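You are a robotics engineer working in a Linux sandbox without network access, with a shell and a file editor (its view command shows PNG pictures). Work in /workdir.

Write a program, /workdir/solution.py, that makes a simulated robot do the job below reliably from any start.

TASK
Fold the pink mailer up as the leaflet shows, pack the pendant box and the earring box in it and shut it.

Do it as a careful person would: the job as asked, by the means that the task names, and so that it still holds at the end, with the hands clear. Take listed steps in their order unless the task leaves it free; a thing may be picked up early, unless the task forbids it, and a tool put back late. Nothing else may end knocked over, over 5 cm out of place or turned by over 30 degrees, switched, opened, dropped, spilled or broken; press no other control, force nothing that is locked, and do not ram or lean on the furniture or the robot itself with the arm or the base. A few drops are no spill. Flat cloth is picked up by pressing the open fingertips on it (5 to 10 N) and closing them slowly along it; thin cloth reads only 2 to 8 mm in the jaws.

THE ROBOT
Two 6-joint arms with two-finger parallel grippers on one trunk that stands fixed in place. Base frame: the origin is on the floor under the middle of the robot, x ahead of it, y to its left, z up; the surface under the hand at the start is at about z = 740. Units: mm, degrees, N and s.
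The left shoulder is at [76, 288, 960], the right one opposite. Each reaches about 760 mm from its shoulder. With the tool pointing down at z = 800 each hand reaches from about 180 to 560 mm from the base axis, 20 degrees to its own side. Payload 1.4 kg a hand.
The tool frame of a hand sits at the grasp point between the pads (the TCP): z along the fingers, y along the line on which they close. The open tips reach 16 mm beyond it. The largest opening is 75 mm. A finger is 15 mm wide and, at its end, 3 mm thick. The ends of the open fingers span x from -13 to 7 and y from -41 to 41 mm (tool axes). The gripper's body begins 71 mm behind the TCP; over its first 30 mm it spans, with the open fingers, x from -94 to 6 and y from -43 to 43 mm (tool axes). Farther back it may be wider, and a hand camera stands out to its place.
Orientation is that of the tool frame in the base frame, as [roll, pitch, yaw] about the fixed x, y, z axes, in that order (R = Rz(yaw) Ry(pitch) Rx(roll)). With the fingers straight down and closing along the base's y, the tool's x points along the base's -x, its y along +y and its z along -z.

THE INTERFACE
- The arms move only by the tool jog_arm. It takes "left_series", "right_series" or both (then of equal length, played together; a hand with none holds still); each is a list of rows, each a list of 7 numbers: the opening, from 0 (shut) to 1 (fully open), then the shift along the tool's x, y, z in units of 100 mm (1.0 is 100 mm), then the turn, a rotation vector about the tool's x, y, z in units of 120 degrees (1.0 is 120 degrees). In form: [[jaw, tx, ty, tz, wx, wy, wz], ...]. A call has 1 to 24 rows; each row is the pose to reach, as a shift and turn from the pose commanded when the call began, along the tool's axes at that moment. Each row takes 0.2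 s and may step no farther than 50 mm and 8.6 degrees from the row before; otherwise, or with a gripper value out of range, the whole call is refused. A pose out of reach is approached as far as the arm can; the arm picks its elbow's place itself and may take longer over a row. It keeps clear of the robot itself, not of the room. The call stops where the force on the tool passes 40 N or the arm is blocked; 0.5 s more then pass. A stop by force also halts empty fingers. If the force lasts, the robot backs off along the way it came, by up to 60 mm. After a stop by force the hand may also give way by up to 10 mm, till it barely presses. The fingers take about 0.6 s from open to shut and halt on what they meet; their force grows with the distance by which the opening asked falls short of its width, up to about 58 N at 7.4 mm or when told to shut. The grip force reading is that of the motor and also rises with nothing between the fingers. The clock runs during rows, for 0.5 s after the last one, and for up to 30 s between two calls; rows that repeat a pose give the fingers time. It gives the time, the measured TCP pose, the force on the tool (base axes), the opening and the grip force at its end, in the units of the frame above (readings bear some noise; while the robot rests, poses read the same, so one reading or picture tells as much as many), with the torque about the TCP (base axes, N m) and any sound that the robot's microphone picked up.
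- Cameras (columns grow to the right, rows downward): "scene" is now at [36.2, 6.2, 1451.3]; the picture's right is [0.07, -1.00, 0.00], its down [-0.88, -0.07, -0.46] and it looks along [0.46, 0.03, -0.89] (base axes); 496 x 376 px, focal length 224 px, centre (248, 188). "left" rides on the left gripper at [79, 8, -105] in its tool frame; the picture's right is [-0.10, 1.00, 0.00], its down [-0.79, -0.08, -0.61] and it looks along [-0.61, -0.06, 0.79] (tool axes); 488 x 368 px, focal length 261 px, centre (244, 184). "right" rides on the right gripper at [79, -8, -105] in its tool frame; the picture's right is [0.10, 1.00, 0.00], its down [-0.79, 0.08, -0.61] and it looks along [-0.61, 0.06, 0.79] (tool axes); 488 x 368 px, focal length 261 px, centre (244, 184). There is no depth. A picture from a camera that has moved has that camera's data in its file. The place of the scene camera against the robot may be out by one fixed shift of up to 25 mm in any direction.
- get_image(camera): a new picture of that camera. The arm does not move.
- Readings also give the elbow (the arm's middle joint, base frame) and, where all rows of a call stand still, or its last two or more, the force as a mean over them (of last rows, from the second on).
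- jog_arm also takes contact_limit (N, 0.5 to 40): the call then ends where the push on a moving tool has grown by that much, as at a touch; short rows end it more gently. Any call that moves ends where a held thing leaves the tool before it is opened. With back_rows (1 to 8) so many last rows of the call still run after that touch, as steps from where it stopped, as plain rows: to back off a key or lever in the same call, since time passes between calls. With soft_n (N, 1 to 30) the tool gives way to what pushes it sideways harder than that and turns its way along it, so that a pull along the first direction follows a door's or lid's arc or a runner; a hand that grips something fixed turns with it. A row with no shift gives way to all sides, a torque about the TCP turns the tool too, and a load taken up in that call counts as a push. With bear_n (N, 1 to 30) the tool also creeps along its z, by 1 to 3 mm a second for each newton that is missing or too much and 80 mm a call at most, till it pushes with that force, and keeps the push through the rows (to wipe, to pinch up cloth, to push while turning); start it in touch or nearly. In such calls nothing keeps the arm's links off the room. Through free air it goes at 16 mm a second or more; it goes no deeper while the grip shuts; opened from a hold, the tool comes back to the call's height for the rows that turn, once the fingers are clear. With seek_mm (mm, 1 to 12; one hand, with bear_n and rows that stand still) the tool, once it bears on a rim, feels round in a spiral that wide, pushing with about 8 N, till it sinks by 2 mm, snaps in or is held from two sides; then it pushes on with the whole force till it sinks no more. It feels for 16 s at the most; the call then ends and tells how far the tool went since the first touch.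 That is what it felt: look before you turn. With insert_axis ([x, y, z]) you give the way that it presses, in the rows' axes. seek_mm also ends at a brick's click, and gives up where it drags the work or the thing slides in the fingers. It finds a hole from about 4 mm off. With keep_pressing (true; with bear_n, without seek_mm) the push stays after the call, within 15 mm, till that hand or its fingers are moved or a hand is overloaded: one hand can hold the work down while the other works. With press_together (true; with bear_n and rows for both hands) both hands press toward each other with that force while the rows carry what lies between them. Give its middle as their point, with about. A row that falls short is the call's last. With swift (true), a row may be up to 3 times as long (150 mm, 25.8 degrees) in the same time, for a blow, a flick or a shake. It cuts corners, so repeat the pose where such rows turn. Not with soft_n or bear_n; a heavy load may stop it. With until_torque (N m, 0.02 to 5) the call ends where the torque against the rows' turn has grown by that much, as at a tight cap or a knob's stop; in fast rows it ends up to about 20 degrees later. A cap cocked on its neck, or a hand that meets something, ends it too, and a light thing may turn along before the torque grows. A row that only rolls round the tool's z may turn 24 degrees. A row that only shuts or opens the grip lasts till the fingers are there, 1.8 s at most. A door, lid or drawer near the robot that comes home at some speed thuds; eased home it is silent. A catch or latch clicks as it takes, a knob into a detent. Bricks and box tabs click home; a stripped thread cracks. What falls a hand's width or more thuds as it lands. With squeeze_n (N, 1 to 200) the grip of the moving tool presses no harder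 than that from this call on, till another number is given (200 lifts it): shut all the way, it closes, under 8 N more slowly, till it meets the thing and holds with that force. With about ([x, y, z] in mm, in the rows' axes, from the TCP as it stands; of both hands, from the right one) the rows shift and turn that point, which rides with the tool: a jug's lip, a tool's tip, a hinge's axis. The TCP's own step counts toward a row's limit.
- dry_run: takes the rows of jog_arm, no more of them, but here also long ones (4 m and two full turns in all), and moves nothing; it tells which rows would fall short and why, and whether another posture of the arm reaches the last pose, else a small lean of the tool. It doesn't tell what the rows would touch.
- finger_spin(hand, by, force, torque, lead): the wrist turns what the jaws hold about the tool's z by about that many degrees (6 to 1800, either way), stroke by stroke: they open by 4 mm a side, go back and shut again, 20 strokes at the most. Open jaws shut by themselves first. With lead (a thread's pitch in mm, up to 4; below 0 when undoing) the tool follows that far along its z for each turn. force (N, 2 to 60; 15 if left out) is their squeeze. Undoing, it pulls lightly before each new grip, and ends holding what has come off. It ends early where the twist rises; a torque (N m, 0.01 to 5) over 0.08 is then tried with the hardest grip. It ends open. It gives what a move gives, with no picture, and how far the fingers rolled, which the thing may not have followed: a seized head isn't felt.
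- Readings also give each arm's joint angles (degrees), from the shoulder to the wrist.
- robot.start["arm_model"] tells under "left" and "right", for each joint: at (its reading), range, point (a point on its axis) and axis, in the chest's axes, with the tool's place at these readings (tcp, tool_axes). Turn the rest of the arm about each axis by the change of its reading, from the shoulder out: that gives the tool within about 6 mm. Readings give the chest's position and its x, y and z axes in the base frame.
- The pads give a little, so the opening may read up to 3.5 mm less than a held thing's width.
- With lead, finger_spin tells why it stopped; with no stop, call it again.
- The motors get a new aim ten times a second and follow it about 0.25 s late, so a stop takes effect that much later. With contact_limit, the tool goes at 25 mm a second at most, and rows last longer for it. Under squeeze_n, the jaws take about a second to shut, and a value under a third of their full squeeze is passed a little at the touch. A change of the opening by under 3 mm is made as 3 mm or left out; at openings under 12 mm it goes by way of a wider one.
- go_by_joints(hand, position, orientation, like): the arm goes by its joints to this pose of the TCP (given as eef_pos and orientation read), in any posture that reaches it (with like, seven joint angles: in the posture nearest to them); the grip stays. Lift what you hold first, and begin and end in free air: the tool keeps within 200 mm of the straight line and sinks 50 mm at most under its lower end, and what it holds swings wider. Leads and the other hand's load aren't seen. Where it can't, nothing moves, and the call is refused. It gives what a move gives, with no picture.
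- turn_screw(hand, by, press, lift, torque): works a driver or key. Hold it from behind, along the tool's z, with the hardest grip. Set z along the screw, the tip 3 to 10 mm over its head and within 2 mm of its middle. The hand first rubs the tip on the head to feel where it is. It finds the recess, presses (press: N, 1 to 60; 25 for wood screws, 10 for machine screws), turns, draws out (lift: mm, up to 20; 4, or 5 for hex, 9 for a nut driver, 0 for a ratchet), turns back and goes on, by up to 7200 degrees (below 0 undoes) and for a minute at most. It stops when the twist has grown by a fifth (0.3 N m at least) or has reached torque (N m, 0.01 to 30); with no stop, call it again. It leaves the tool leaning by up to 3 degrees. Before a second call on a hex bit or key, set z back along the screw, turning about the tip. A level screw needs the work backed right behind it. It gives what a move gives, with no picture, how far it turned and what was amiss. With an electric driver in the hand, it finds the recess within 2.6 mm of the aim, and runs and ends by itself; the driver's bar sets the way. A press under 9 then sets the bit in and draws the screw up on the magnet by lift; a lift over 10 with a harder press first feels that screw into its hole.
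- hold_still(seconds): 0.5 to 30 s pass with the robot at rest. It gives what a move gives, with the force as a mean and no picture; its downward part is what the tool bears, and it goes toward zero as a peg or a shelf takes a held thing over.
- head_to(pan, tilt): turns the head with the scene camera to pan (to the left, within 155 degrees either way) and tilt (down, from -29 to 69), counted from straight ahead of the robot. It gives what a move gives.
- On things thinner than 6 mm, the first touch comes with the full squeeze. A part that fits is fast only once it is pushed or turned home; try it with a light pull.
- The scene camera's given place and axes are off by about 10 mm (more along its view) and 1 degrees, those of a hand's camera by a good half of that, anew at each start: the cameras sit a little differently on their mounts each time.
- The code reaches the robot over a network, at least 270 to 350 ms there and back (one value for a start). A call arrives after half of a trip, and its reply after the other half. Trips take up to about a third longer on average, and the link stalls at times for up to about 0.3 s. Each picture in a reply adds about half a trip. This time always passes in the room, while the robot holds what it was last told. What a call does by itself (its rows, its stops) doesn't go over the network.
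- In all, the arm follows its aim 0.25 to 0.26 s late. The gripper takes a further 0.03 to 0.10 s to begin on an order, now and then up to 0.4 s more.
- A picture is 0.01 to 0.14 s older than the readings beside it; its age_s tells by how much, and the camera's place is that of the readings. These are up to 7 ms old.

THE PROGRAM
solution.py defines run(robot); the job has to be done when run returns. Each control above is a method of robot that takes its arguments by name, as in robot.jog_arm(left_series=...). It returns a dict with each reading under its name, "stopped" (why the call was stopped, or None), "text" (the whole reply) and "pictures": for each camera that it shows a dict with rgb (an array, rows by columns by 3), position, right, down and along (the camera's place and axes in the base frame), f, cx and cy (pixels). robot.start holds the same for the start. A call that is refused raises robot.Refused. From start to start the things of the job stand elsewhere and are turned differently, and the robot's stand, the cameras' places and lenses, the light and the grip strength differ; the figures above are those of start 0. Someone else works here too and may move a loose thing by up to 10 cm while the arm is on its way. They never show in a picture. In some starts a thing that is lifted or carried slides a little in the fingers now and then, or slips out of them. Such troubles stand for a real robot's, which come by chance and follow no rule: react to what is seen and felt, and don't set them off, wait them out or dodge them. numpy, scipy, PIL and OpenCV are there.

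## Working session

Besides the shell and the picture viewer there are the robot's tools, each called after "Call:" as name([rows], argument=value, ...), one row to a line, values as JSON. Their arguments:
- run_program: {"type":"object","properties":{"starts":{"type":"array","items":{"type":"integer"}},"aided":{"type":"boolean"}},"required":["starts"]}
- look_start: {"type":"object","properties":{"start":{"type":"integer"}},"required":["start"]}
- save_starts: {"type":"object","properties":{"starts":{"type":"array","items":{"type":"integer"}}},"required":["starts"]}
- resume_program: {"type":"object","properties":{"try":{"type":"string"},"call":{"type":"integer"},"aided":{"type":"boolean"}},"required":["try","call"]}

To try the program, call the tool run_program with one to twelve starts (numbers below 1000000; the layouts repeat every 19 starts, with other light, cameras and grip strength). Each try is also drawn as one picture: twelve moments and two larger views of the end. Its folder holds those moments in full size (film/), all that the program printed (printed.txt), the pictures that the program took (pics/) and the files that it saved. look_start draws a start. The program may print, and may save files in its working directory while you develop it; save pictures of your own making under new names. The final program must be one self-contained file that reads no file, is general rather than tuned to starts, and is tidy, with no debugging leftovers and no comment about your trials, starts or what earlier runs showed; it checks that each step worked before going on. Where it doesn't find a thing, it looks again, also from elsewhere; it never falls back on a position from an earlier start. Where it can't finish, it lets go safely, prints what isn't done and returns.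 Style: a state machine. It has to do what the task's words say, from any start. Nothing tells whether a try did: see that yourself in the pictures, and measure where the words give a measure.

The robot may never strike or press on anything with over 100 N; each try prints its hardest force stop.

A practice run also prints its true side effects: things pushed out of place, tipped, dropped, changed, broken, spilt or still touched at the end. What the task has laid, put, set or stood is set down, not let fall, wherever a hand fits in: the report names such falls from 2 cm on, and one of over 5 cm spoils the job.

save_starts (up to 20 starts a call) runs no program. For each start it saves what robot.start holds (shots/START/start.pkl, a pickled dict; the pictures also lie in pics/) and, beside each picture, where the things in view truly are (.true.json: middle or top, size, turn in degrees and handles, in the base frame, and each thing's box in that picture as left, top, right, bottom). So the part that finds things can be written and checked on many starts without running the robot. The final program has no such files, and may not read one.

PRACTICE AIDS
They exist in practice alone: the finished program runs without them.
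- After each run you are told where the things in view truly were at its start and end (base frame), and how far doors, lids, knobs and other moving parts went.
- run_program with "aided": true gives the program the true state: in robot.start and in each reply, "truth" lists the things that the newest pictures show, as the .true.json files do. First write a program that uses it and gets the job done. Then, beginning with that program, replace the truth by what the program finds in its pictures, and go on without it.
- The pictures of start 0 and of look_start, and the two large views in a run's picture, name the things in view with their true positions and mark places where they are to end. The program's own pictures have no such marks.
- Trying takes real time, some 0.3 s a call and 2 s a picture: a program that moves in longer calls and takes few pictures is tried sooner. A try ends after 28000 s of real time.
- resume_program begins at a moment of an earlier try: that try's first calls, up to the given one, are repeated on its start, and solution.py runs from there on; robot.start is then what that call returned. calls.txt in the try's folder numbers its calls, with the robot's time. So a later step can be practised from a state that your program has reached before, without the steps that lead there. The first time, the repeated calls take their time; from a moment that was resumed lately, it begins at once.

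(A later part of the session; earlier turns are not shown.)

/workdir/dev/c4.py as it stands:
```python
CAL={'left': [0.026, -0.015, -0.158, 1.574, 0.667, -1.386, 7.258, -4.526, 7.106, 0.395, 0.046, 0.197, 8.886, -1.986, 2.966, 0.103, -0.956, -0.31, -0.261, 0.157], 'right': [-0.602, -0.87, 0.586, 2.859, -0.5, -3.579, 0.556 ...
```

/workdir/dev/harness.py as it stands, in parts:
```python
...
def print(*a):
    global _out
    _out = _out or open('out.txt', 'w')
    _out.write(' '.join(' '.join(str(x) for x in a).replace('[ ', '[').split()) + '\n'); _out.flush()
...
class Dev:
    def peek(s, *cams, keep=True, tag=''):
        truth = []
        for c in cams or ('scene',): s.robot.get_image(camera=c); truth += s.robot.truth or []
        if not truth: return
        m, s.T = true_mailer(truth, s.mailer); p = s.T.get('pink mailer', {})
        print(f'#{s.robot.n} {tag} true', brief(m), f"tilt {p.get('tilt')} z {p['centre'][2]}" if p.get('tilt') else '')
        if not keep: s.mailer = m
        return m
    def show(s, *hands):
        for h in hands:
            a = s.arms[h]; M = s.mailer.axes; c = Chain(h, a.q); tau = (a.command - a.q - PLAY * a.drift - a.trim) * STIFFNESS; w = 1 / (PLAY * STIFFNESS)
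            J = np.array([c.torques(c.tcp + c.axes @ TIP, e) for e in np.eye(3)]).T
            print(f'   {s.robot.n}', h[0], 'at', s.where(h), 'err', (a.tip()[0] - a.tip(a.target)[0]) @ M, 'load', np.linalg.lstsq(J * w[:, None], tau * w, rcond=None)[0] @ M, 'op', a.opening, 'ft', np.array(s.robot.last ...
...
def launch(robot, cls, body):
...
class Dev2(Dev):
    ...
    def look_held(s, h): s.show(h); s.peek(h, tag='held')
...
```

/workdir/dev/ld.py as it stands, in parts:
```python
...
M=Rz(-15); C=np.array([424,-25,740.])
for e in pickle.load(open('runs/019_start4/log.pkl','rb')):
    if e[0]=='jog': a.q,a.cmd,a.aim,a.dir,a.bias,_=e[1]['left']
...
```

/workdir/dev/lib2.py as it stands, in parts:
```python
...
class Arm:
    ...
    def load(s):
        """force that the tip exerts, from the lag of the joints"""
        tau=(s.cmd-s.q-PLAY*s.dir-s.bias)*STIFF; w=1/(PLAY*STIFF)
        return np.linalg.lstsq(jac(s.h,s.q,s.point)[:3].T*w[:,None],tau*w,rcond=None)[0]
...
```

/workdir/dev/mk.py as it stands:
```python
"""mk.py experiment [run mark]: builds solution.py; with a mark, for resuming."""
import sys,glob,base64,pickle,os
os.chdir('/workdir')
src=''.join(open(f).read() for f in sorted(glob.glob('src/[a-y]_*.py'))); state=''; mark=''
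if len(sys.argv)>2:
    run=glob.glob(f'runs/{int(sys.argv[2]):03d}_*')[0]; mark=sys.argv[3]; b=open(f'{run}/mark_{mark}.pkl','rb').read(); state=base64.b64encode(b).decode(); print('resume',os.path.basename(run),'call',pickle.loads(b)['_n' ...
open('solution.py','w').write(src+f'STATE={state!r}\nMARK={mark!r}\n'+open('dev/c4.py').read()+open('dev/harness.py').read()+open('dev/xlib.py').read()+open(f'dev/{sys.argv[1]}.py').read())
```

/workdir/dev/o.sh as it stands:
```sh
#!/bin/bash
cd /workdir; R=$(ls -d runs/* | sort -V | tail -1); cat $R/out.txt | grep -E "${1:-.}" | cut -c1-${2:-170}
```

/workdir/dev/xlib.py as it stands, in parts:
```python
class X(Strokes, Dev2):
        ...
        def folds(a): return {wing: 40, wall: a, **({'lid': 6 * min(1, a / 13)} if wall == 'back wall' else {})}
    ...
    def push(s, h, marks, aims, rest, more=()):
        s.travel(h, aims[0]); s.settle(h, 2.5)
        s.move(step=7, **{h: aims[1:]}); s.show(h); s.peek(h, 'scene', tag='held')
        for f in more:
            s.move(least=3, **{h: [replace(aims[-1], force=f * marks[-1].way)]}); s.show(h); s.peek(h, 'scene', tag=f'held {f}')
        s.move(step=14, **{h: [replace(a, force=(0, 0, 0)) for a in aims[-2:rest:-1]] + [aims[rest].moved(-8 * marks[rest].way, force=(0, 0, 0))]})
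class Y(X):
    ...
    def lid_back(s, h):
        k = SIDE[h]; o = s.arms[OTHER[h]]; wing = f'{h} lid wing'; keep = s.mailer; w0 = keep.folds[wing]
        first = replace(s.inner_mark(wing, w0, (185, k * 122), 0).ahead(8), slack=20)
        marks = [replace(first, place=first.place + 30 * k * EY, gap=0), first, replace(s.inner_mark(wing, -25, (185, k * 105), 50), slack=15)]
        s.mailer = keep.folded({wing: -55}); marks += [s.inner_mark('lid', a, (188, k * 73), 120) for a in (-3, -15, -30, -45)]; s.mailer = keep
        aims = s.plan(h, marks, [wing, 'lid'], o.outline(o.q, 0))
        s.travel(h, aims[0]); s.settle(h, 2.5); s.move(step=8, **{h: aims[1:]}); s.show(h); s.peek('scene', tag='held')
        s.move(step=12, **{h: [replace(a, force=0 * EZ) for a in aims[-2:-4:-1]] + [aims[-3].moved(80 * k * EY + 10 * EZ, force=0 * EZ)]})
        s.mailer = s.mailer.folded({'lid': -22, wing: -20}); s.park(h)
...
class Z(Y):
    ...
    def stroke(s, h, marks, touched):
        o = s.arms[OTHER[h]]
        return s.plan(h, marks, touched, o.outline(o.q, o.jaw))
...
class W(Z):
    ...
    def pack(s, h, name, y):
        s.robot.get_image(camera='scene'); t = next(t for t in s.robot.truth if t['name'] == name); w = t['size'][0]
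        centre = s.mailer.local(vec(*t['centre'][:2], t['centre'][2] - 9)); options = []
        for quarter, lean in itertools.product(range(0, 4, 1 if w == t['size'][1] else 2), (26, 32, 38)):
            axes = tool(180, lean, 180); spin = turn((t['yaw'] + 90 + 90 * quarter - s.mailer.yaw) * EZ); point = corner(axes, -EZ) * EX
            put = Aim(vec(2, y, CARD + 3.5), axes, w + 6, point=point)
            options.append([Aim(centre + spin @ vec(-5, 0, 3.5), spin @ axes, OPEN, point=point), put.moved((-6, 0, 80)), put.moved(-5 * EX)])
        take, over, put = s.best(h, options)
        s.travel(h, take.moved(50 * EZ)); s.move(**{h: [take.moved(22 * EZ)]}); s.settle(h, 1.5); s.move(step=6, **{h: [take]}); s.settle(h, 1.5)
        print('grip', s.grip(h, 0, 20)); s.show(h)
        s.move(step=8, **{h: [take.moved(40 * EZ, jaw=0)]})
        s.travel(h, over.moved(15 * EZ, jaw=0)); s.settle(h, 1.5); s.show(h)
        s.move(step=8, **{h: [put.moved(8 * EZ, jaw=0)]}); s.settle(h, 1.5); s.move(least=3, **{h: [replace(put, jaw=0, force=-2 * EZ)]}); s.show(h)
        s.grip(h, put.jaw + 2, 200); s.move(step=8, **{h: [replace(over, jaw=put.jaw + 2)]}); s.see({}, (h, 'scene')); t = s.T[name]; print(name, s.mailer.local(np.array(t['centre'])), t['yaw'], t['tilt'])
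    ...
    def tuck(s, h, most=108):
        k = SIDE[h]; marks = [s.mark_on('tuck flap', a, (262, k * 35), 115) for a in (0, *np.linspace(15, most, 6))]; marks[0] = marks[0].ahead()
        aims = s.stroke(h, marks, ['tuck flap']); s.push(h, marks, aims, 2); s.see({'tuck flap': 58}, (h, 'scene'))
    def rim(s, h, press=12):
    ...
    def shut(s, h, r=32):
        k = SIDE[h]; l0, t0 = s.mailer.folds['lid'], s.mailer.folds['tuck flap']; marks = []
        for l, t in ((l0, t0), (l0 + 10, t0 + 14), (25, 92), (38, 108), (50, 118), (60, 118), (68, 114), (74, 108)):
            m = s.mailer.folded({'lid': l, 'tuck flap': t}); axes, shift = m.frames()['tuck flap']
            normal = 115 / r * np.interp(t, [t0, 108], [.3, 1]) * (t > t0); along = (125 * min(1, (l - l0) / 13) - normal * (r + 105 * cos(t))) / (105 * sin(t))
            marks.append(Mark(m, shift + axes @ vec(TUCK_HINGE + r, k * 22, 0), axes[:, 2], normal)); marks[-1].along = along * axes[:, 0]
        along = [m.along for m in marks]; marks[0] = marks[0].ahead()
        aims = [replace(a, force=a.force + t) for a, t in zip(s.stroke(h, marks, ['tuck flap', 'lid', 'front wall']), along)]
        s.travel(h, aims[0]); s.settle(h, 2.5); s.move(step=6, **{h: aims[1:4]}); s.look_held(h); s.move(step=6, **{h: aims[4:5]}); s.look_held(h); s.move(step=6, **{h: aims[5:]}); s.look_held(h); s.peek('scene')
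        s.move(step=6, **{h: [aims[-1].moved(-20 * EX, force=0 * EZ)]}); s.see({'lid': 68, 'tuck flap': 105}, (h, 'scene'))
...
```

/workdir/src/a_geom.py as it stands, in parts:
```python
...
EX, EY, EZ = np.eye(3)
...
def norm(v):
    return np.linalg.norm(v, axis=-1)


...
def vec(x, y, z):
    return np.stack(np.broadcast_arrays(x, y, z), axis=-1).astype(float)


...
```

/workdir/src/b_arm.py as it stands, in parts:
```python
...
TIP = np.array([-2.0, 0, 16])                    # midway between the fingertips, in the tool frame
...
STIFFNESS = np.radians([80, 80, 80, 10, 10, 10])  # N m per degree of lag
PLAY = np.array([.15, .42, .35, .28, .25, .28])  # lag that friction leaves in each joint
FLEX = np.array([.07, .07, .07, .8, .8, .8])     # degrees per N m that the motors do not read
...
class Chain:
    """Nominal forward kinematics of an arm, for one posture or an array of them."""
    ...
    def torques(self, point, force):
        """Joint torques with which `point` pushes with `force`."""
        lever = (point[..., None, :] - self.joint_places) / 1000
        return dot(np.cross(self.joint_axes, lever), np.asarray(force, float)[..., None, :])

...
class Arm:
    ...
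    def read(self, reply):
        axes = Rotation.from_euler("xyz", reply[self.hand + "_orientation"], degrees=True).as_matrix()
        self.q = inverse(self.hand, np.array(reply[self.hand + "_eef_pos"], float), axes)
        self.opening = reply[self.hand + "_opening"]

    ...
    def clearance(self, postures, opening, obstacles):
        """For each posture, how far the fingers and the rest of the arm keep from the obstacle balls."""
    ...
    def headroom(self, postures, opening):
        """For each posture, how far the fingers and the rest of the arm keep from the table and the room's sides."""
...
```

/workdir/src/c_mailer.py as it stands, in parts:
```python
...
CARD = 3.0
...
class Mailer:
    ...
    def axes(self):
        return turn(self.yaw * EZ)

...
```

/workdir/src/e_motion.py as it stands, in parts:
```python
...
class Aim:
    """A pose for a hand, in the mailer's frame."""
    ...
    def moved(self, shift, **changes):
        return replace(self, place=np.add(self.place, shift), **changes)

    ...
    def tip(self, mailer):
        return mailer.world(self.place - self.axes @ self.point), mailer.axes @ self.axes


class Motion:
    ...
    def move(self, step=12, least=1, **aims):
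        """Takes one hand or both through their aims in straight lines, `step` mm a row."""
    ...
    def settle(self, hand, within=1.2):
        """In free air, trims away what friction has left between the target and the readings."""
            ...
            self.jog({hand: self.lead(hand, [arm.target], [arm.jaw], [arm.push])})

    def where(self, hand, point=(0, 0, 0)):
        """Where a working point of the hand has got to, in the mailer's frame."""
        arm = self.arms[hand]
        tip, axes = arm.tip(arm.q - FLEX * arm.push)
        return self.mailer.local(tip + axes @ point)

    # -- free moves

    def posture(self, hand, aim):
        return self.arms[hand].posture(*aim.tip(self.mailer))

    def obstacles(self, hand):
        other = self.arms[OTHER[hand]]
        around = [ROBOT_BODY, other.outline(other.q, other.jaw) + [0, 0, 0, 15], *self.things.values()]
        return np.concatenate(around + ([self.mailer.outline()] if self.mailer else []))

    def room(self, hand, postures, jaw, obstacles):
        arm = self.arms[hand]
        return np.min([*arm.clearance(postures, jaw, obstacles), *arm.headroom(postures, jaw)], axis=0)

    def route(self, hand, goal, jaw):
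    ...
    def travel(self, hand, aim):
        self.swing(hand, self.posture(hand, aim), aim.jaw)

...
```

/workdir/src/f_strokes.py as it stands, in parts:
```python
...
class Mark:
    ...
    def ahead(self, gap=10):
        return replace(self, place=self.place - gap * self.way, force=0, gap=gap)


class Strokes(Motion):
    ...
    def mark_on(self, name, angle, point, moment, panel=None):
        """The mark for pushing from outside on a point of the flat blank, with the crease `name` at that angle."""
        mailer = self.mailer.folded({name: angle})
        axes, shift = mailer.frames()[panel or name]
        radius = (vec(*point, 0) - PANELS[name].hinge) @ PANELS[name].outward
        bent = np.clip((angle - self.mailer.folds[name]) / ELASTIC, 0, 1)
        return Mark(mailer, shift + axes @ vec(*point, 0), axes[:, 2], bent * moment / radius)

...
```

Call:
resume_program(try="059_start4", call=345, aided=true)

```text
start 4: the program ran to its end; ended at 866 s after 48 calls; force stops 0; side effects: none; picture: runs/060_start4/film.png
truly, at the start (base frame, mm): pink mailer middle [424.0, -25.0, 741.0], turned -105.0 degrees; pendant box middle [517.0, -282.0, 757.0], turned -56.0 degrees; pink mailer inside top [428.0, -26.0, 743.0], turned -105.0 degrees; earring box middle [430.0, -341.0, 757.0], turned -56.0 degrees; pink mailer left inner wall middle [472.0, 158.0, 741.0], turned to 0.0 degrees (shut 90.0, open 0.0); pink mailer left front ear middle [370.0, 101.0, 741.0], turned to -0.0 degrees (shut 90.0, open 0.0); pink mailer left wall top middle [463.0, 125.0, 741.0], turned to 0.0 degrees (shut 90.0, open 0.0); pink mailer left outer wall middle [454.0, 91.0, 741.0], turned to -0.0 degrees (shut 90.0, open 0.0); order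 board middle [476.0, -310.0, 744.0], turned -56.0 degrees; pink mailer right inner wall middle [376.0, -208.0, 741.0], turned to 0.0 degrees (shut 90.0, open 0.0); pink mailer right wall top middle [384.0, -175.0, 741.0], turned to 0.0 degrees (shut 90.0, open 0.0); pink mailer front wall middle [341.0, -3.0, 741.0], turned to 0.0 degrees (shut 90.0, open 0.0)
truly, at the end (base frame, mm): pink mailer middle [563.0, 277.0, 741.0], turned -93.0 degrees; pendant box middle [362.0, 143.0, 749.0], turned -93.0 degrees; pink mailer inside top [567.0, 277.0, 743.0], turned -93.0 degrees; earring box middle [374.0, 92.0, 749.0], turned -92.0 degrees; pink mailer front wall middle [509.0, 280.0, 773.0], turned to 90.5 degrees (shut 90.0, open 0.0); pink mailer right wall top middle [559.0, 192.0, 805.0], turned to 87.4 degrees (shut 90.0, open 0.0); pink mailer right front ear middle [529.0, 194.0, 771.0], turned to 89.5 degrees (shut 90.0, open 0.0); pink mailer right inner wall middle [559.0, 196.0, 774.0], turned to 91.9 degrees (shut 90.0, open 0.0); pink mailer right outer wall middle [558.0, 189.0, 773.0], turned to 89.6 degrees (shut 90.0, open 0.0); pink mailer right lid wing middle [597.0, 178.0, 857.0], turned to 30.0 degrees (shut 90.0, open 0.0); pink mailer lid middle [614.0, 275.0, 857.0], turned to 1.0 degrees (shut 90.0, open 0.0); pink mailer back wall middle [616.0, 275.0, 773.0], turned to 90.9 degrees (shut 90.0, open 0.0); pink mailer left inner wall middle [567.0, 359.0, 774.0], turned to 91.6 degrees (shut 90.0, open 0.0); pink mailer tuck flap middle [611.0, 275.0, 937.0], turned to 1.2 degrees (shut 90.0, open 0.0); pink mailer left lid wing middle [619.0, 375.0, 857.0], turned to -0.3 degrees (shut 90.0, open 0.0); order board middle [475.0, -310.0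, 744.0], turned -56.0 degrees
truly, parts that move: pink mailer left inner wall turns from 90 (shut) to 0 (open) degrees: 0 at the start, 0 to 91.7 on the way, 91.6 at the end; pink mailer left front ear turns from 90 (shut) to 0 (open) degrees: -0 at the start, -0 to -0 on the way, -0 at the end; pink mailer left wall top turns from 90 (shut) to 0 (open) degrees: 0 at the start, 0 to 87.7 on the way, 87.7 at the end; pink mailer left outer wall turns from 90 (shut) to 0 (open) degrees: -0 at the start, -0 to 89.6 on the way, 89.6 at the end; pink mailer right inner wall turns from 90 (shut) to 0 (open) degrees: 0 at the start, 0 to 91.9 on the way, 91.9 at the end; pink mailer right wall top turns from 90 (shut) to 0 (open) degrees: 0 at the start, 0 to 87.4 on the way, 87.4 at the end; pink mailer front wall turns from 90 (shut) to 0 (open) degrees: 0 at the start, 0 to 91.2 on the way, 90.5 at the end; pink mailer left lid wing turns from 90 (shut) to 0 (open) degrees: -2.7 at the start, -2.7 to 0.6 on the way, -0.3 at the end
FAILED ^^^^^^^^^
                              arm.push + share * (push - arm.push))
                              ^^^^^^^^^^^^^^^^^^^^^^^^^^^^^^^^^^^^^
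  File "solution.py", line 465, in lead
    raise Trouble(f"the {hand} hand cannot reach its aim")
<run_path>.Trouble: the left hand cannot reach its aim
```

```bash
cd /workdir && dev/o.sh "^[^p]|^pend" 400 | sed -E 's/ (lfe|lbe|low|lwt|liw|rfe|rbe|row|rwt|riw)=[0-9]+//g' | tail -n +9
```

```text
#362 true 462.5 215.7 3.4 fw=90 bw=90 tilt 8 z 755.0
== mark lwing call 362 t=795
371 r at [64.3 -86.7 121.1] err [9.5 -4.6 6. ] load [-0.8 3.2 -1. ] op 71.7 ft [9. 1. 0.]
#372 held true 462.4 217.2 1.9 fw=90 bw=91 L=4 rw=55 tilt 8 z 755.0
373 r at [76.2 -64.3 122.7] err [24.5 -21. 5.4] load [-1.5 5. -1.9] op 49.6 ft [-5. -9. 2.]
#374 held true 461.3 221.7 3.4 fw=91 bw=91 L=2 rw=31 tilt 8 z 754.0
375 r at [57. -47.3 119.8] err [5.3 -4. 2.4] load [-0.4 1. 0.1] op 0.0 ft [0. 0. 0.]
#376 held true 461.2 221.2 2.7 fw=91 bw=91 rw=30 tilt 8 z 754.0
#381 true 458.5 209.4 -0.5 fw=91 bw=91 L=4 rw=30 tilt 7 z 755.0
== mark rwing call 381 t=834
384 r at [46.3 -38.7 169.9] err [38.2 -8.3 6. ] load [-3.6 0.6 -3.5] op 0.0 ft [8. 4. 4.]
#386 held true 457.6 211.2 -1.1 fw=90 bw=91 L=7 rw=30 tilt 7 z 752.0
#389 true 458.6 209.5 -1.5 fw=90 bw=91 L=5 rw=30 tilt 8 z 755.0
~~~~~~~~~~~~^^^^^^^^^^^^^^^^^^^^^^^^^^^^^^^ File "solution.py", line 1202, in leave_wing s.move(step=8, **{h: [replace(a, force=0 * EZ) for a in aims[-2:-5:-1]] + [aims[-4].drawn_back(50, force=0 * EZ)]}); s.see({f'{h} lid wing': 92}, (h, 'scene')) ~~~~~~^^^^^^^^^^^^^^^^^^^^^^^^^^^^^^^^^^^^^^^^^^^^^^^^^^^^^^^^^^^^^^^^^^^^^^^^^^^^^^^^^^^^^^^^^^^^^^^^^^^^^^^^^^^^^ File "solution.py", line 487, in mo
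```

```bash
cd /workdir && dev/o.sh "." 300 | sed -E 's/ (lfe|lbe|low|lwt|liw|rfe|rbe|row|rwt|riw)=[0-9]+//g' | head -12
```

```text
plan r cost 2.3 c180 l30 t180 | jm 66@0 table 83@0 body 40@0 card 21@0 arm 210@0 [-10. -84.5 40. ]
349 r at [-38. -109.8 7.6] err [-32.7 -29.3 -36.2] load [-0.4 -0.6 -2.3] op 0.0 ft [-0. 1. 2.]
#350 held true 357.0 297.8 5.9 fw=89 bw=89 lw=-3
plan l cost 12.3 c270 l46 t90 | jm 29@0 table 106@0 body 117@0 card 2@7 arm 73@7 [76.5 109.1 113.1]
356 l at [60.3 82.9 125.6] err [4.1 -1.1 13.2] load [1. -2.6 -1.4] op 74.1 ft [-1. 9. 25.]
#357 held true 444.4 263.4 1.9 fw=91 bw=90 tilt 57 z 786.0
358 l at [39.2 33. 86.1] err [-14.1 -12.4 -28. ] load [-3.4 10.6 5.9] op 50.3 ft [-0. 0. 3.]
#359 held true 461.1 220.1 9.1 fw=91 bw=90 tilt 7 z 754.0
360 l at [39.3 33.2 82.8] err [-14. -12.2 -31.2] load [-3.8 10.8 6.3] op 2.4 ft [-1. -0. 1.]
#361 held true 462.6 215.8 3.3 fw=90 bw=90 tilt 8 z 755.0
#362 true 462.5 215.7 3.4 fw=90 bw=90 tilt 8 z 755.0
== mark lwing call 362 t=795
```

View /workdir/runs/060_start4/film.png

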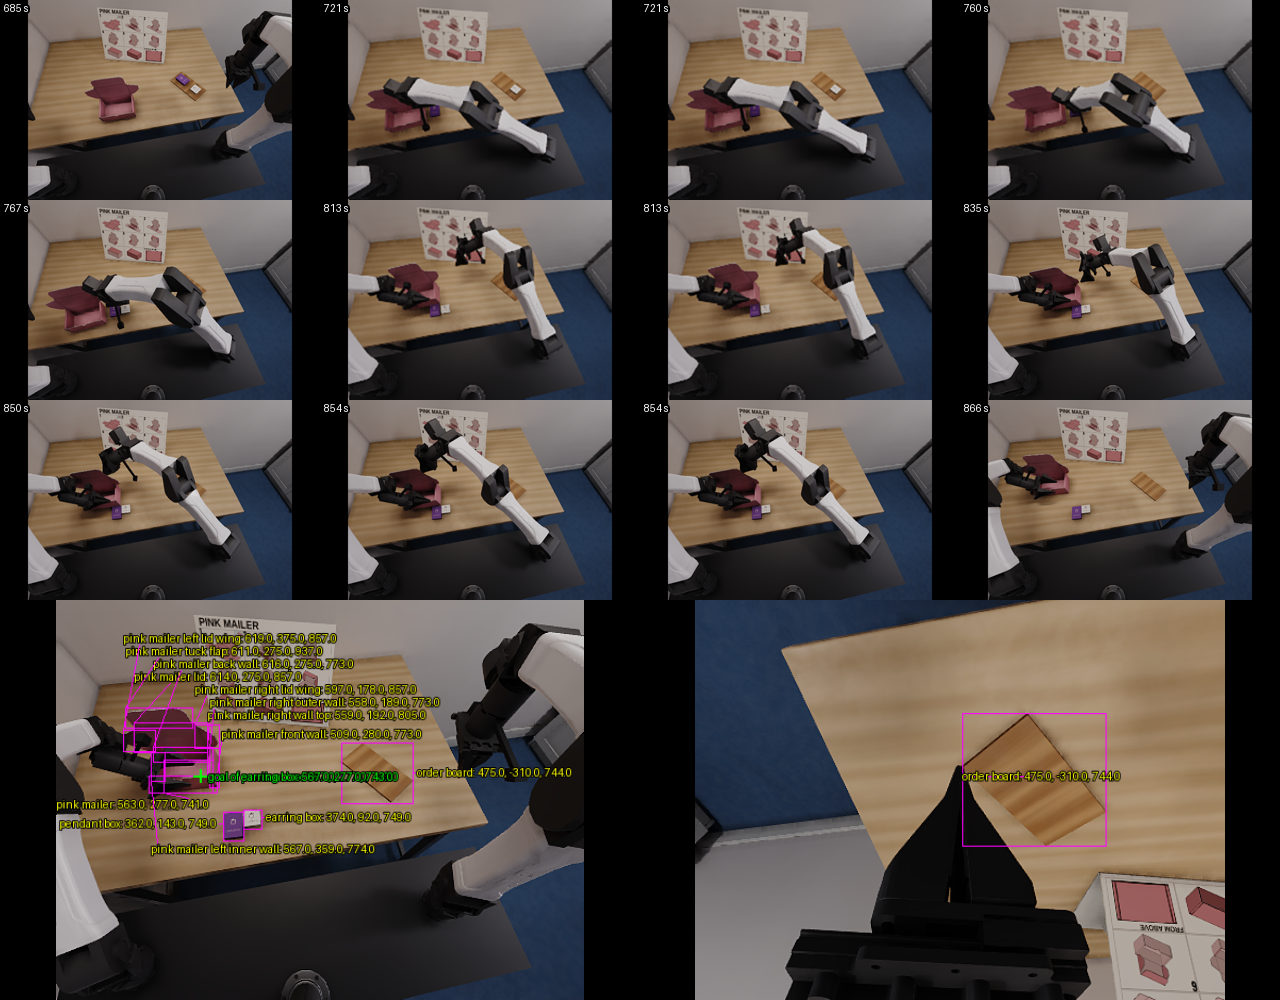

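```bash
cd /workdir && python3 - <<'E'
s=open('src/e_motion.py').read()
s=s.replace("""        return np.min([*arm.clearance(postures, jaw, obstacles), *arm.headroom(postures, jaw)], axis=0)
""","""        room = [*arm.clearance(postures, jaw, obstacles), *arm.headroom(postures, jaw)]
        if getattr(arm, "load", 0):
            room.append((norm(obstacles[:, :3] - arm.tip(postures)[0][:, None]) - obstacles[:, 3]).min(1) - arm.load)
        return np.min(room, axis=0)
""")
open('src/e_motion.py','w').write(s)
s=open('dev/xlib.py').read()
s=s.replace("s.travel(h, over.moved(15 * EZ, jaw=0)); s.settle(h, 1.5); s.show(h)","s.arms[h].load = 50; s.travel(h, over.moved((-25, 0, 45), jaw=0)); s.arms[h].load = 0; s.move(**{h: [over.moved(0 * EZ, jaw=0)]}); s.settle(h, 1.5); s.look_held(h)")
s=s.replace("put = Aim(vec(2, y, CARD + 3.5), axes, w + 6, point=point)","put = Aim(vec(6, y, CARD + 3.5), axes, w + 4, point=point)")
open('dev/xlib.py','w').write(s)
E
python3 dev/mk.py x9 58 llatch && python3 dev/fake.py | tail -3; sed -n 305,330p runs/059_start4/calls.txt | tr '\n' ';'
```

```text
resume 058_start4 call 307
fake end 71 calls 180 s
305 684.7 s get_image;306 685.2 s get_image;307 685.6 s get_image;308 686.1 s get_image;309 689.8 s jog_arm;310 691.2 s jog_arm;311 692.3 s jog_arm;312 693.9 s jog_arm;313 696.6 s jog_arm;314 698.6 s jog_arm;315 704.4 s jog_arm;316 709.9 s jog_arm;317 713.0 s jog_arm;318 714.0 s jog_arm;319 715.0 s jog_arm;320 716.5 s jog_arm;321 717.7 s jog_arm;322 720.8 s jog_arm;323 721.1 s get_image;324 721.5 s get_image;325 722.0 s get_image;326 728.4 s jog_arm;327 734.0 s jog_arm;328 735.8 s jog_arm;329 737.2 s jog_arm;330 738.3 s jog_arm;
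```

Call:
resume_program(try="058_start4", call=307, aided=true)

```text
start 4: the program ran to its end; ended at 933 s after 126 calls; force stops 0; side effects: none; picture: runs/061_start4/film.png
truly, at the start (base frame, mm): pink mailer middle [424.0, -25.0, 741.0], turned -105.0 degrees; pendant box middle [517.0, -282.0, 757.0], turned -56.0 degrees; pink mailer inside top [428.0, -26.0, 743.0], turned -105.0 degrees; earring box middle [430.0, -341.0, 757.0], turned -56.0 degrees; pink mailer left inner wall middle [472.0, 158.0, 741.0], turned to 0.0 degrees (shut 90.0, open 0.0); pink mailer left front ear middle [370.0, 101.0, 741.0], turned to -0.0 degrees (shut 90.0, open 0.0); pink mailer left wall top middle [463.0, 125.0, 741.0], turned to 0.0 degrees (shut 90.0, open 0.0); pink mailer left outer wall middle [454.0, 91.0, 741.0], turned to -0.0 degrees (shut 90.0, open 0.0); order board middle [476.0, -310.0, 744.0], turned -56.0 degrees; pink mailer right inner wall middle [376.0, -208.0, 741.0], turned to 0.0 degrees (shut 90.0, open 0.0); pink mailer right wall top middle [384.0, -175.0, 741.0], turned to 0.0 degrees (shut 90.0, open 0.0); pink mailer front wall middle [341.0, -3.0, 741.0], turned to 0.0 degrees (shut 90.0, open 0.0)
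truly, at the end (base frame, mm): pink mailer middle [381.0, 114.0, 741.0], turned -86.0 degrees; pendant box middle [378.0, 141.0, 752.0], turned -83.0 degrees; earring box middle [388.0, 79.0, 752.0], turned -85.0 degrees; pink mailer left wall top middle [374.0, 198.0, 805.0], turned to 87.7 degrees (shut 90.0, open 0.0); pink mailer left lid wing middle [373.0, 185.0, 816.0], turned to 103.1 degrees (shut 90.0, open 0.0); pink mailer left outer wall middle [374.0, 202.0, 773.0], turned to 89.6 degrees (shut 90.0, open 0.0); pink mailer left inner wall middle [375.0, 195.0, 774.0], turned to 91.6 degrees (shut 90.0, open 0.0); order board middle [475.0, -310.0, 744.0], turned -56.0 degrees; pink mailer tuck flap middle [325.0, 109.0, 881.0], turned to 0.1 degrees (shut 90.0, open 0.0); pink mailer lid middle [391.0, 114.0, 835.0], turned to 54.1 degrees (shut 90.0, open 0.0); pink mailer front wall middle [327.0, 110.0, 773.0], turned to 89.6 degrees (shut 90.0, open 0.0); pink mailer back wall middle [434.0, 117.0, 773.0], turned to 90.8 degrees (shut 90.0, open 0.0); pink mailer right wall top middle [387.0, 29.0, 805.0], turned to 87.9 degrees (shut 90.0, open 0.0); pink mailer right inner wall middle [387.0, 32.0, 774.0], turned to 91.4 degrees (shut 90.0, open 0.0); pink mailer right front ear middle [357.0, 26.0, 772.0], turned to 89.5 degrees (shut 90.0, open 0.0); pink mailer right outer wall middle [387.0, 25.0, 773.0], turned to 89.6 degrees (shut 90.0, open 0.0)
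truly, parts that move: pink mailer left inner wall turns from 90 (shut) to 0 (open) degrees: 0 at the start, 0 to 91.7 on the way, 91.6 at the end; pink mailer left front ear turns from 90 (shut) to 0 (open) degrees: -0 at the start, -0 to 89.5 on the way, 89.5 at the end; pink mailer left wall top turns from 90 (shut) to 0 (open) degrees: 0 at the start, 0 to 87.7 on the way, 87.7 at the end; pink mailer left outer wall turns from 90 (shut) to 0 (open) degrees: -0 at the start, -0 to 89.9 on the way, 89.6 at the end; pink mailer right inner wall turns from 90 (shut) to 0 (open) degrees: 0 at the start, 0 to 92.7 on the way, 91.4 at the end; pink mailer right wall top turns from 90 (shut) to 0 (open) degrees: 0 at the start, 0 to 88.3 on the way, 87.9 at the end; pink mailer front wall turns from 90 (shut) to 0 (open) degrees: 0 at the start, 0 to 89.6 on the way, 89.6 at the end; pink mailer left lid wing turns from 90 (shut) to 0 (open) degrees: -2.7 at the start, -2.7 to 172 on the way, 103.1 at the end
```

```bash
cd /workdir && dev/o.sh "^[^p]|^pend" 400 | sed -E 's/ (lfe|lbe|low|lwt|liw|rfe|rbe|row|rwt|riw)=[0-9]+//g' | grep -v "^3[1-5][0-9] [rl] at"
```

```text
grip 51.0
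#321 held true 379.8 130.3 -0.0 fw=89 bw=89 lw=-3
#329 true 379.8 130.3 -0.0 fw=89 bw=89 lw=-3
pendant box [0.1 25.7 12. ] -89.0 0
grip 47.3
#353 held true 379.8 130.3 -0.0 fw=89 bw=89 lw=-3
#360 true 376.0 124.4 2.7 fw=89 bw=89 lw=-3
earring box [ 4.4 -33.7 12. ] -88.0 0
== mark pack call 360 t=785
364 r at [-8.2 -78.9 41.1] err [-2.5 1.9 -3.8] load [-0.1 -0.5 -12.3] op 8.8 ft [2. 3. 11.]
#365 held true 376.0 127.2 2.7 fw=89 bw=89 lw=-3
367 l at [56.9 84.4 111.7] err [0.5 0.4 -0.9] load [0. -2.1 0.3] op 74.1 ft [4. 5. -1.]
#368 held true 375.6 126.3 3.0 fw=89 bw=91 lw=91 tilt 1 z 743.0
369 l at [52.9 48.2 113.3] err [-0.5 2.8 -0.8] load [0.5 -1.7 -0.7] op 49.6 ft [4. 3. -2.]
#370 held true 375.8 126.3 2.9 fw=89 bw=89 lw=143 tilt 1 z 743.0
371 l at [51.6 45.9 112.9] err [-1.8 0.6 -1.2] load [-0. -0.1 0.3] op 7.1 ft [0. 1. 0.]
#372 held true 375.0 125.9 3.3 fw=89 bw=89 lw=172
#373 true 375.0 125.9 3.3 fw=89 bw=89 lw=172
== mark lwing call 373 t=810
379 r at [54.1 -80.1 115. ] err [-1.2 1.6 0.2] load [-0.2 1.3 0.5] op 72.8 ft [2. -0. 2.]
#380 held true 373.9 124.4 4.6 fw=89 bw=90 lw=172 rw=92
381 r at [53.5 -46.3 116. ] err [1.1 -3.4 -1.1] load [0.4 1.6 -0.8] op 50.0 ft [-1. -2. 1.]
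#382 held true 378.1 123.7 5.8 fw=89 bw=90 lw=172 rw=140
383 r at [54.8 -43.5 115.9] err [2.3 -0.6 -1.1] load [-0.1 0.1 1. ] op 7.5 ft [-1. -2. 0.]
#384 held true 376.7 124.2 5.0 fw=89 bw=90 lw=172 rw=172
#389 true 377.7 123.9 5.5 fw=89 bw=90 lw=172 rw=97
== mark rwing call 389 t=842
391 r at [39. -34.7 178.7] err [26.1 -3.4 10.7] load [-2.3 0.9 -3.8] op 0.0 ft [6. 2. 4.]
#393 held true 373.0 123.7 2.7 fw=90 bw=90 L=3 tf=14 lw=172 rw=97
#396 true 373.2 120.3 3.6 fw=90 bw=90 tf=4 lw=172 rw=97 tilt 1 z 742.0
#402 true 380.7 115.4 4.3 fw=90 bw=90 lw=104 rw=97
== mark tuck call 402 t=868
406 l at [-3.5 90.5 64.9] err [0.3 2.6 -5.2] load [-0.4 0.5 -11.7] op 50.0 ft [-0. 2. 14.]
409 r at [-26. -20.1 120.3] err [12.7 -2.7 -2.4] load [0.1 0.2 -1.9] op 0.0 ft [-1. -3. 3.]
#410 held true 380.8 115.0 4.3 fw=90 bw=90 L=56 lw=103 rw=97
411 r at [-26.5 -19. 105.5] err [17.4 -1.5 4.4] load [0.5 0.3 -2.4] op 0.0 ft [1. 3. 1.]
#412 held true 380.8 115.0 4.3 fw=90 bw=90 L=64 lw=103 rw=97
413 r at [-34.5 -18.4 69.8] err [28.6 -0.5 9.6] load [-0.6 0.4 -0.7] op 0.0 ft [-0. 0. 2.]
#414 held true 380.8 115.0 4.3 fw=90 bw=90 L=86 lw=103 rw=97
#415 true 380.8 115.0 4.3 fw=90 bw=90 L=86 lw=103 rw=97
#418 true 380.7 115.0 4.1 fw=90 bw=91 L=88 lw=103 rw=97
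== mark shut call 418 t=901
422 r at [-29.2 -11. 70.6] err [-2.2 -0.2 3.3] load [0.7 -0.3 -9.2] op 0.0 ft [2. 4. 11.]
#424 held true 380.6 115.0 4.1 fw=90 bw=91 L=88 lw=103 rw=97
#427 true 380.6 115.0 4.1 fw=90 bw=91 L=73 lw=103 rw=97
#433 true 380.8 113.5 4.2 fw=90 bw=91 L=54 lw=103 rw=97
== mark press call 433 t=932
```

```bash
cd /workdir && cat > dev/lg.py <<'E'
"""lg.py run n1 n2 ...: montage of logged pictures by call number"""
import sys,glob,pickle,cv2,numpy as np
log=pickle.load(open(glob.glob(f'/workdir/runs/{int(sys.argv[1]):03d}_*')[0]+'/log.pkl','rb')); ns=[int(a) for a in sys.argv[2:]]; ims=[]
for e in log:
    if e[0] in ns:
        im=cv2.imdecode(e[2]['rgb'],1)[:,:,::-1]; im=cv2.resize(np.ascontiguousarray(im),(620,470)); cv2.putText(im,f'{e[0]} {e[1]}',(4,18),0,.6,(0,255,255),2); ims.append(im)
c=2 if len(ims)<=4 else 3
while len(ims)%c: ims.append(0*ims[0])
im=np.vstack([np.hstack(ims[i:i+c]) for i in range(0,len(ims),c)])
cv2.imwrite('/workdir/v/m.png',im if c==2 else cv2.resize(im,None,fx=.8,fy=.8,interpolation=cv2.INTER_AREA))
E
python3 dev/lg.py 61 392 393; grep -A3 "mark rwing" runs/061_start4/out.txt | cut -c1-200
```

```text
== mark rwing call 389 t=842
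plan r cost 0.1 c285 l64 t280 | jm 27@0 table 123@6 body 125@0 card 23@6 arm 78@6 back [1 0 0 0 0 0 0]
391 r at [39. -34.7 178.7] err [26.1 -3.4 10.7] load [-2.3 0.9 -3.8] op 0.0 ft [6. 2. 4.]
#393 held true 373.0 123.7 2.7 fw=90 bw=90 L=3 tf=14 lfe=90 lbe=90 lw=172 low=90 lwt=88 liw=92 rfe=90 rbe=90 rw=97 row=90 rwt=88 riw=91
```

View /workdir/v/m.png

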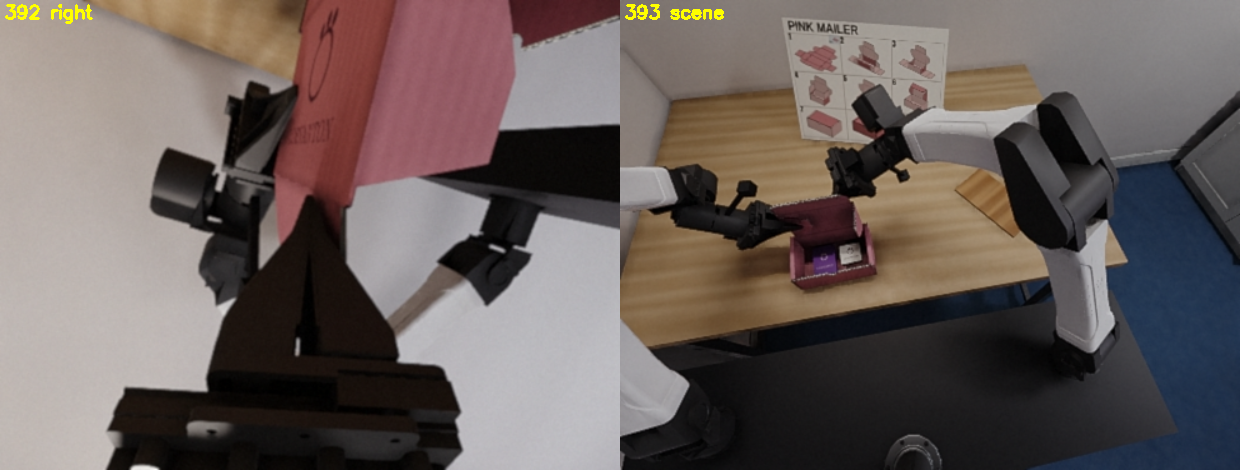

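```bash
cd /workdir && cat > dev/x10.py <<'E'
def body(s):
    h = Rr; k = -1
    marks = [s.mark_on('tuck flap', a, (268, k * 35), 135) for a in (0, *np.linspace(15, 108, 6))]; marks[0] = marks[0].ahead()
    aims = s.stroke(h, marks, ['tuck flap']); s.travel(h, aims[0]); s.settle(h, 2)
    for a, m in zip(aims, marks):
        s.move(step=7, **{h: [a]}); print(m.mailer.folds['tuck flap'], a.place); s.show(h, L); s.peek('scene', tag='held')
def run(robot): launch(robot, W, body)
E
python3 dev/mk.py x10 61 rwing && python3 dev/fake.py | tail -3
```

```text
resume 061_start4 call 389
fake end 8 calls 13 s
```

Call:
resume_program(try="061_start4", call=389, aided=true)

```text
start 4: the program ran to its end; ended at 863 s after 16 calls; force stops 0; side effects: mailer lid is still touched; mailer flap is still touched; mailer left dust is still touched; picture: runs/062_start4/film.png
truly, at the start (base frame, mm): pink mailer middle [424.0, -25.0, 741.0], turned -105.0 degrees; pendant box middle [517.0, -282.0, 757.0], turned -56.0 degrees; pink mailer inside top [428.0, -26.0, 743.0], turned -105.0 degrees; earring box middle [430.0, -341.0, 757.0], turned -56.0 degrees; pink mailer left inner wall middle [472.0, 158.0, 741.0], turned to 0.0 degrees (shut 90.0, open 0.0); pink mailer left front ear middle [370.0, 101.0, 741.0], turned to -0.0 degrees (shut 90.0, open 0.0); pink mailer left wall top middle [463.0, 125.0, 741.0], turned to 0.0 degrees (shut 90.0, open 0.0); pink mailer left outer wall middle [454.0, 91.0, 741.0], turned to -0.0 degrees (shut 90.0, open 0.0); order board middle [476.0, -310.0, 744.0], turned -56.0 degrees; pink mailer right inner wall middle [376.0, -208.0, 741.0], turned to 0.0 degrees (shut 90.0, open 0.0); pink mailer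 right wall top middle [384.0, -175.0, 741.0], turned to 0.0 degrees (shut 90.0, open 0.0); pink mailer front wall middle [341.0, -3.0, 741.0], turned to 0.0 degrees (shut 90.0, open 0.0)
truly, at the end (base frame, mm): pink mailer middle [372.0, 122.0, 741.0], turned -88.0 degrees; pendant box middle [372.0, 151.0, 752.0], turned -86.0 degrees; pink mailer inside top [376.0, 123.0, 743.0], turned -88.0 degrees; earring box middle [377.0, 89.0, 752.0], turned -87.0 degrees; pink mailer left lid wing middle [417.0, 178.0, 857.0], turned to 172.0 degrees (shut 90.0, open 0.0); pink mailer tuck flap middle [410.0, 124.0, 936.0], turned to 14.5 degrees (shut 90.0, open 0.0); pink mailer lid middle [422.0, 124.0, 857.0], turned to 3.1 degrees (shut 90.0, open 0.0); pink mailer right lid wing middle [402.0, 49.0, 856.0], turned to 97.0 degrees (shut 90.0, open 0.0); pink mailer left wall top middle [369.0, 208.0, 805.0], turned to 87.7 degrees (shut 90.0, open 0.0); pink mailer left inner wall middle [369.0, 204.0, 774.0], turned to 91.6 degrees (shut 90.0, open 0.0); pink mailer back wall middle [426.0, 124.0, 773.0], turned to 90.5 degrees (shut 90.0, open 0.0); pink mailer left outer wall middle [369.0, 211.0, 773.0], turned to 89.6 degrees (shut 90.0, open 0.0); pink mailer right wall top middle [375.0, 37.0, 805.0], turned to 87.6 degrees (shut 90.0, open 0.0); pink mailer front wall middle [318.0, 120.0, 773.0], turned to 89.6 degrees (shut 90.0, open 0.0); pink mailer right outer wall middle [375.0, 34.0, 773.0], turned to 89.6 degrees (shut 90.0, open 0.0); mailer leaflet middle [831.0, -17.0, 873.0], turned -105.0 degrees
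truly, parts that move: pink mailer left inner wall turns from 90 (shut) to 0 (open) degrees: 0 at the start, 0 to 91.7 on the way, 91.6 at the end; pink mailer left front ear turns from 90 (shut) to 0 (open) degrees: -0 at the start, -0 to -0 on the way, -0 at the end; pink mailer left wall top turns from 90 (shut) to 0 (open) degrees: 0 at the start, 0 to 87.7 on the way, 87.7 at the end; pink mailer left outer wall turns from 90 (shut) to 0 (open) degrees: -0 at the start, -0 to 89.6 on the way, 89.6 at the end; pink mailer right inner wall turns from 90 (shut) to 0 (open) degrees: 0 at the start, 0 to 0 on the way, 0 at the end; pink mailer right wall top turns from 90 (shut) to 0 (open) degrees: 0 at the start, 0 to 87.9 on the way, 87.6 at the end; pink mailer front wall turns from 90 (shut) to 0 (open) degrees: 0 at the start, 0 to 89.6 on the way, 89.6 at the end; pink mailer left lid wing turns from 90 (shut) to 0 (open) degrees: -2.7 at the start, -2.7 to 172 on the way, 172 at the end
```

```bash
cd /workdir && dev/o.sh "." 400 | sed -E 's/ (lfe|lbe|low|lwt|liw|rfe|rbe|row|rwt|riw)=[0-9]+//g' | grep -v " l at"
```

```text
plan r cost 0.1 c285 l64 t280 | jm 27@0 table 121@6 body 126@0 card 22@6 arm 76@6 back [0 0 0 0 0 0 0]
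0 [66.8 -35. 215.4]
392 r at [69.1 -36.4 211.2] err [-0.3 0.1 -0.3] load [-0. -0.1 -0.2] op 0.0 ft [-2. -1. -0.]
#393 held true 377.5 122.1 6.2 fw=90 bw=90 lw=172 rw=97
15.0 [45. -35. 214.5]
394 r at [45.2 -34.2 212.6] err [-3.3 -1.4 -6.9] load [-2.5 0.4 -0.2] op 0.0 ft [8. 2. 1.]
#395 held true 374.1 122.0 4.2 fw=90 bw=90 tf=8 lw=172 rw=97
33.6 [31. -35. 208.8]
396 r at [38.4 -34.5 212.9] err [4.7 -3.4 -4.5] load [-3.2 0.7 -1. ] op 0.0 ft [8. 1. 1.]
#397 held true 372.0 121.8 3.2 fw=90 bw=90 L=2 tf=10 lw=172 rw=97
52.2 [19.8 -35. 199.2]
398 r at [34.9 -34.1 210.1] err [12.7 -3.3 1.8] load [-4. 0.5 -3.2] op 0.0 ft [8. 2. 3.]
#399 held true 371.7 121.9 2.9 fw=90 bw=90 L=2 tf=12 lw=172 rw=97
70.80000000000001 [12.3 -35. 186.5]
400 r at [35.3 -33.5 200.4] err [21.3 -2.9 4.5] load [-3.5 1. -3.6] op 0.0 ft [7. 3. 3.]
#401 held true 371.6 122.2 2.7 fw=90 bw=90 L=3 tf=12 lw=172 rw=97
89.4 [ 9.2 -35. 172. ]
402 r at [35.6 -33.1 189.7] err [26.1 -2.5 8.3] load [-2.9 1.2 -4.2] op 0.0 ft [4. -1. 4.]
#403 held true 371.6 122.4 2.4 fw=90 bw=90 L=3 tf=13 lw=172 rw=97
108.0 [10.9 -35. 157.3]
404 r at [36.9 -33.1 178.1] err [29.7 -1.8 11.9] load [-2.6 0.8 -4.7] op 0.0 ft [5. 0. 6.]
#405 held true 372.0 122.4 2.0 fw=90 bw=90 L=3 tf=14 lw=172 rw=97
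```

```bash
cd /workdir && python3 - <<'E'
s=open('src/e_motion.py').read()
s=s.replace("""        tip, axes = arm.tip(arm.q - FLEX * arm.push)
""","""        tip, axes = arm.tip(arm.q - FLEX * STIFFNESS * (arm.command - arm.q - PLAY * arm.drift - arm.trim))
""")
s=s.replace("""    # -- free moves
""",'''    def follow(self, hand, aims, most=3, within=4):
        """Goes through aims against a load, adding up to `most` N wherever the hand lags. Gives the last lag."""
        arm, extra = self.arms[hand], np.zeros(3)
        for aim in aims:
            for _ in range(4):
                self.move(step=7, **{hand: [replace(aim, force=aim.force + extra)]})
                lag = aim.place - self.where(hand, aim.point)
                chain = Chain(hand, arm.q)
                levers = chain.torques(chain.tcp + chain.axes @ TIP, self.mailer.axes.T)
                yielding = (levers * np.radians(1000 / STIFFNESS + 1000 * FLEX)) @ levers.T
                spent = norm(extra) > .95 * most
                extra = extra + .7 * np.linalg.solve(yielding + np.eye(3), lag)
                extra /= max(1, norm(extra) / most)
                print('    lag', lag, 'force', aim.force, 'extra', extra)
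                if norm(lag) < within or spent:
                    break
        return lag

    # -- free moves
''')
open('src/e_motion.py','w').write(s)
s=open('dev/xlib.py').read()
s=s.replace("""s.mark_on('tuck flap', a, (262, k * 35), 115) for a in (0, *np.linspace(15, most, 6))]; marks[0] = marks[0].ahead()
        aims = s.stroke(h, marks, ['tuck flap']); s.push(h, marks, aims, 2); s.see""","""s.mark_on('tuck flap', a, (266, k * 35), 170) for a in (0, *np.linspace(15, most, 6))]; marks[0] = marks[0].ahead()
        aims = s.stroke(h, marks, ['tuck flap']); s.travel(h, aims[0]); s.settle(h, 2.5); s.follow(h, aims[1:]); s.peek('scene', tag='held')
        s.move(step=14, **{h: [replace(a, force=(0, 0, 0)) for a in aims[-2:1:-1]] + [aims[2].moved(-8 * marks[2].way, force=(0, 0, 0))]}); s.see""")
s=s.replace("normal = 115 / r","normal = 170 / r").replace("along = (125 * min","along = (170 * min")
s=s.replace("s.move(step=6, **{h: aims[1:4]}); s.look_held(h); s.move(step=6, **{h: aims[4:5]}); s.look_held(h); s.move(step=6, **{h: aims[5:]}); s.look_held(h); s.peek('scene')","""
        for a in (aims[1:4], aims[4:5], aims[5:]): s.follow(h, a); s.peek(h, 'scene', tag='held')""").replace("s.settle(h, 2.5); \n","s.settle(h, 2.5)\n")
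open('dev/xlib.py','w').write(s)
E
python3 dev/mk.py x9 61 rwing && python3 dev/fake.py | tail -3
```

```text
resume 061_start4 call 389
fake end 51 calls 93 s
```

Call:
resume_program(try="061_start4", call=389, aided=true)

```text
start 4: the program ran to its end; ended at 961 s after 71 calls; force stops 0; side effects: none; picture: runs/063_start4/film.png
truly, at the start (base frame, mm): pink mailer middle [424.0, -25.0, 741.0], turned -105.0 degrees; pendant box middle [517.0, -282.0, 757.0], turned -56.0 degrees; pink mailer inside top [428.0, -26.0, 743.0], turned -105.0 degrees; earring box middle [430.0, -341.0, 757.0], turned -56.0 degrees; pink mailer left inner wall middle [472.0, 158.0, 741.0], turned to 0.0 degrees (shut 90.0, open 0.0); pink mailer left front ear middle [370.0, 101.0, 741.0], turned to -0.0 degrees (shut 90.0, open 0.0); pink mailer left wall top middle [463.0, 125.0, 741.0], turned to 0.0 degrees (shut 90.0, open 0.0); pink mailer left outer wall middle [454.0, 91.0, 741.0], turned to -0.0 degrees (shut 90.0, open 0.0); order board middle [476.0, -310.0, 744.0], turned -56.0 degrees; pink mailer right inner wall middle [376.0, -208.0, 741.0], turned to 0.0 degrees (shut 90.0, open 0.0); pink mailer right wall top middle [384.0, -175.0, 741.0], turned to 0.0 degrees (shut 90.0, open 0.0); pink mailer front wall middle [341.0, -3.0, 741.0], turned to 0.0 degrees (shut 90.0, open 0.0)
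truly, at the end (base frame, mm): pink mailer middle [382.0, 106.0, 741.0], turned -84.0 degrees; pendant box middle [378.0, 135.0, 752.0], turned -82.0 degrees; earring box middle [389.0, 73.0, 752.0], turned -83.0 degrees; pink mailer left wall top middle [372.0, 190.0, 805.0], turned to 87.8 degrees (shut 90.0, open 0.0); pink mailer left lid wing middle [371.0, 177.0, 817.0], turned to 103.1 degrees (shut 90.0, open 0.0); pink mailer left outer wall middle [372.0, 194.0, 773.0], turned to 89.6 degrees (shut 90.0, open 0.0); pink mailer left inner wall middle [373.0, 186.0, 774.0], turned to 91.6 degrees (shut 90.0, open 0.0); order board middle [475.0, -310.0, 744.0], turned -56.0 degrees; pink mailer tuck flap middle [326.0, 99.0, 880.0], turned to 4.9 degrees (shut 90.0, open 0.0); pink mailer lid middle [392.0, 107.0, 835.0], turned to 53.6 degrees (shut 90.0, open 0.0); pink mailer front wall middle [328.0, 100.0, 773.0], turned to 89.6 degrees (shut 90.0, open 0.0); pink mailer back wall middle [435.0, 111.0, 773.0], turned to 90.9 degrees (shut 90.0, open 0.0); pink mailer right wall top middle [391.0, 21.0, 805.0], turned to 87.6 degrees (shut 90.0, open 0.0); pink mailer right inner wall middle [390.0, 25.0, 774.0], turned to 91.7 degrees (shut 90.0, open 0.0); pink mailer right front ear middle [361.0, 18.0, 772.0], turned to 89.5 degrees (shut 90.0, open 0.0)
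truly, parts that move: pink mailer left inner wall turns from 90 (shut) to 0 (open) degrees: 0 at the start, 0 to 91.6 on the way, 91.6 at the end; pink mailer left front ear turns from 90 (shut) to 0 (open) degrees: -0 at the start, -0 to 89.5 on the way, 89.5 at the end; pink mailer left wall top turns from 90 (shut) to 0 (open) degrees: 0 at the start, 0 to 87.8 on the way, 87.8 at the end; pink mailer left outer wall turns from 90 (shut) to 0 (open) degrees: -0 at the start, -0 to 90.4 on the way, 89.6 at the end; pink mailer right inner wall turns from 90 (shut) to 0 (open) degrees: 0 at the start, 0 to 91.7 on the way, 91.7 at the end; pink mailer right wall top turns from 90 (shut) to 0 (open) degrees: 0 at the start, 0 to 87.6 on the way, 87.6 at the end; pink mailer front wall turns from 90 (shut) to 0 (open) degrees: 0 at the start, 0 to 89.7 on the way, 89.6 at the end; pink mailer left lid wing turns from 90 (shut) to 0 (open) degrees: 172 at the start, 103.1 to 172 on the way, 103.1 at the end
```

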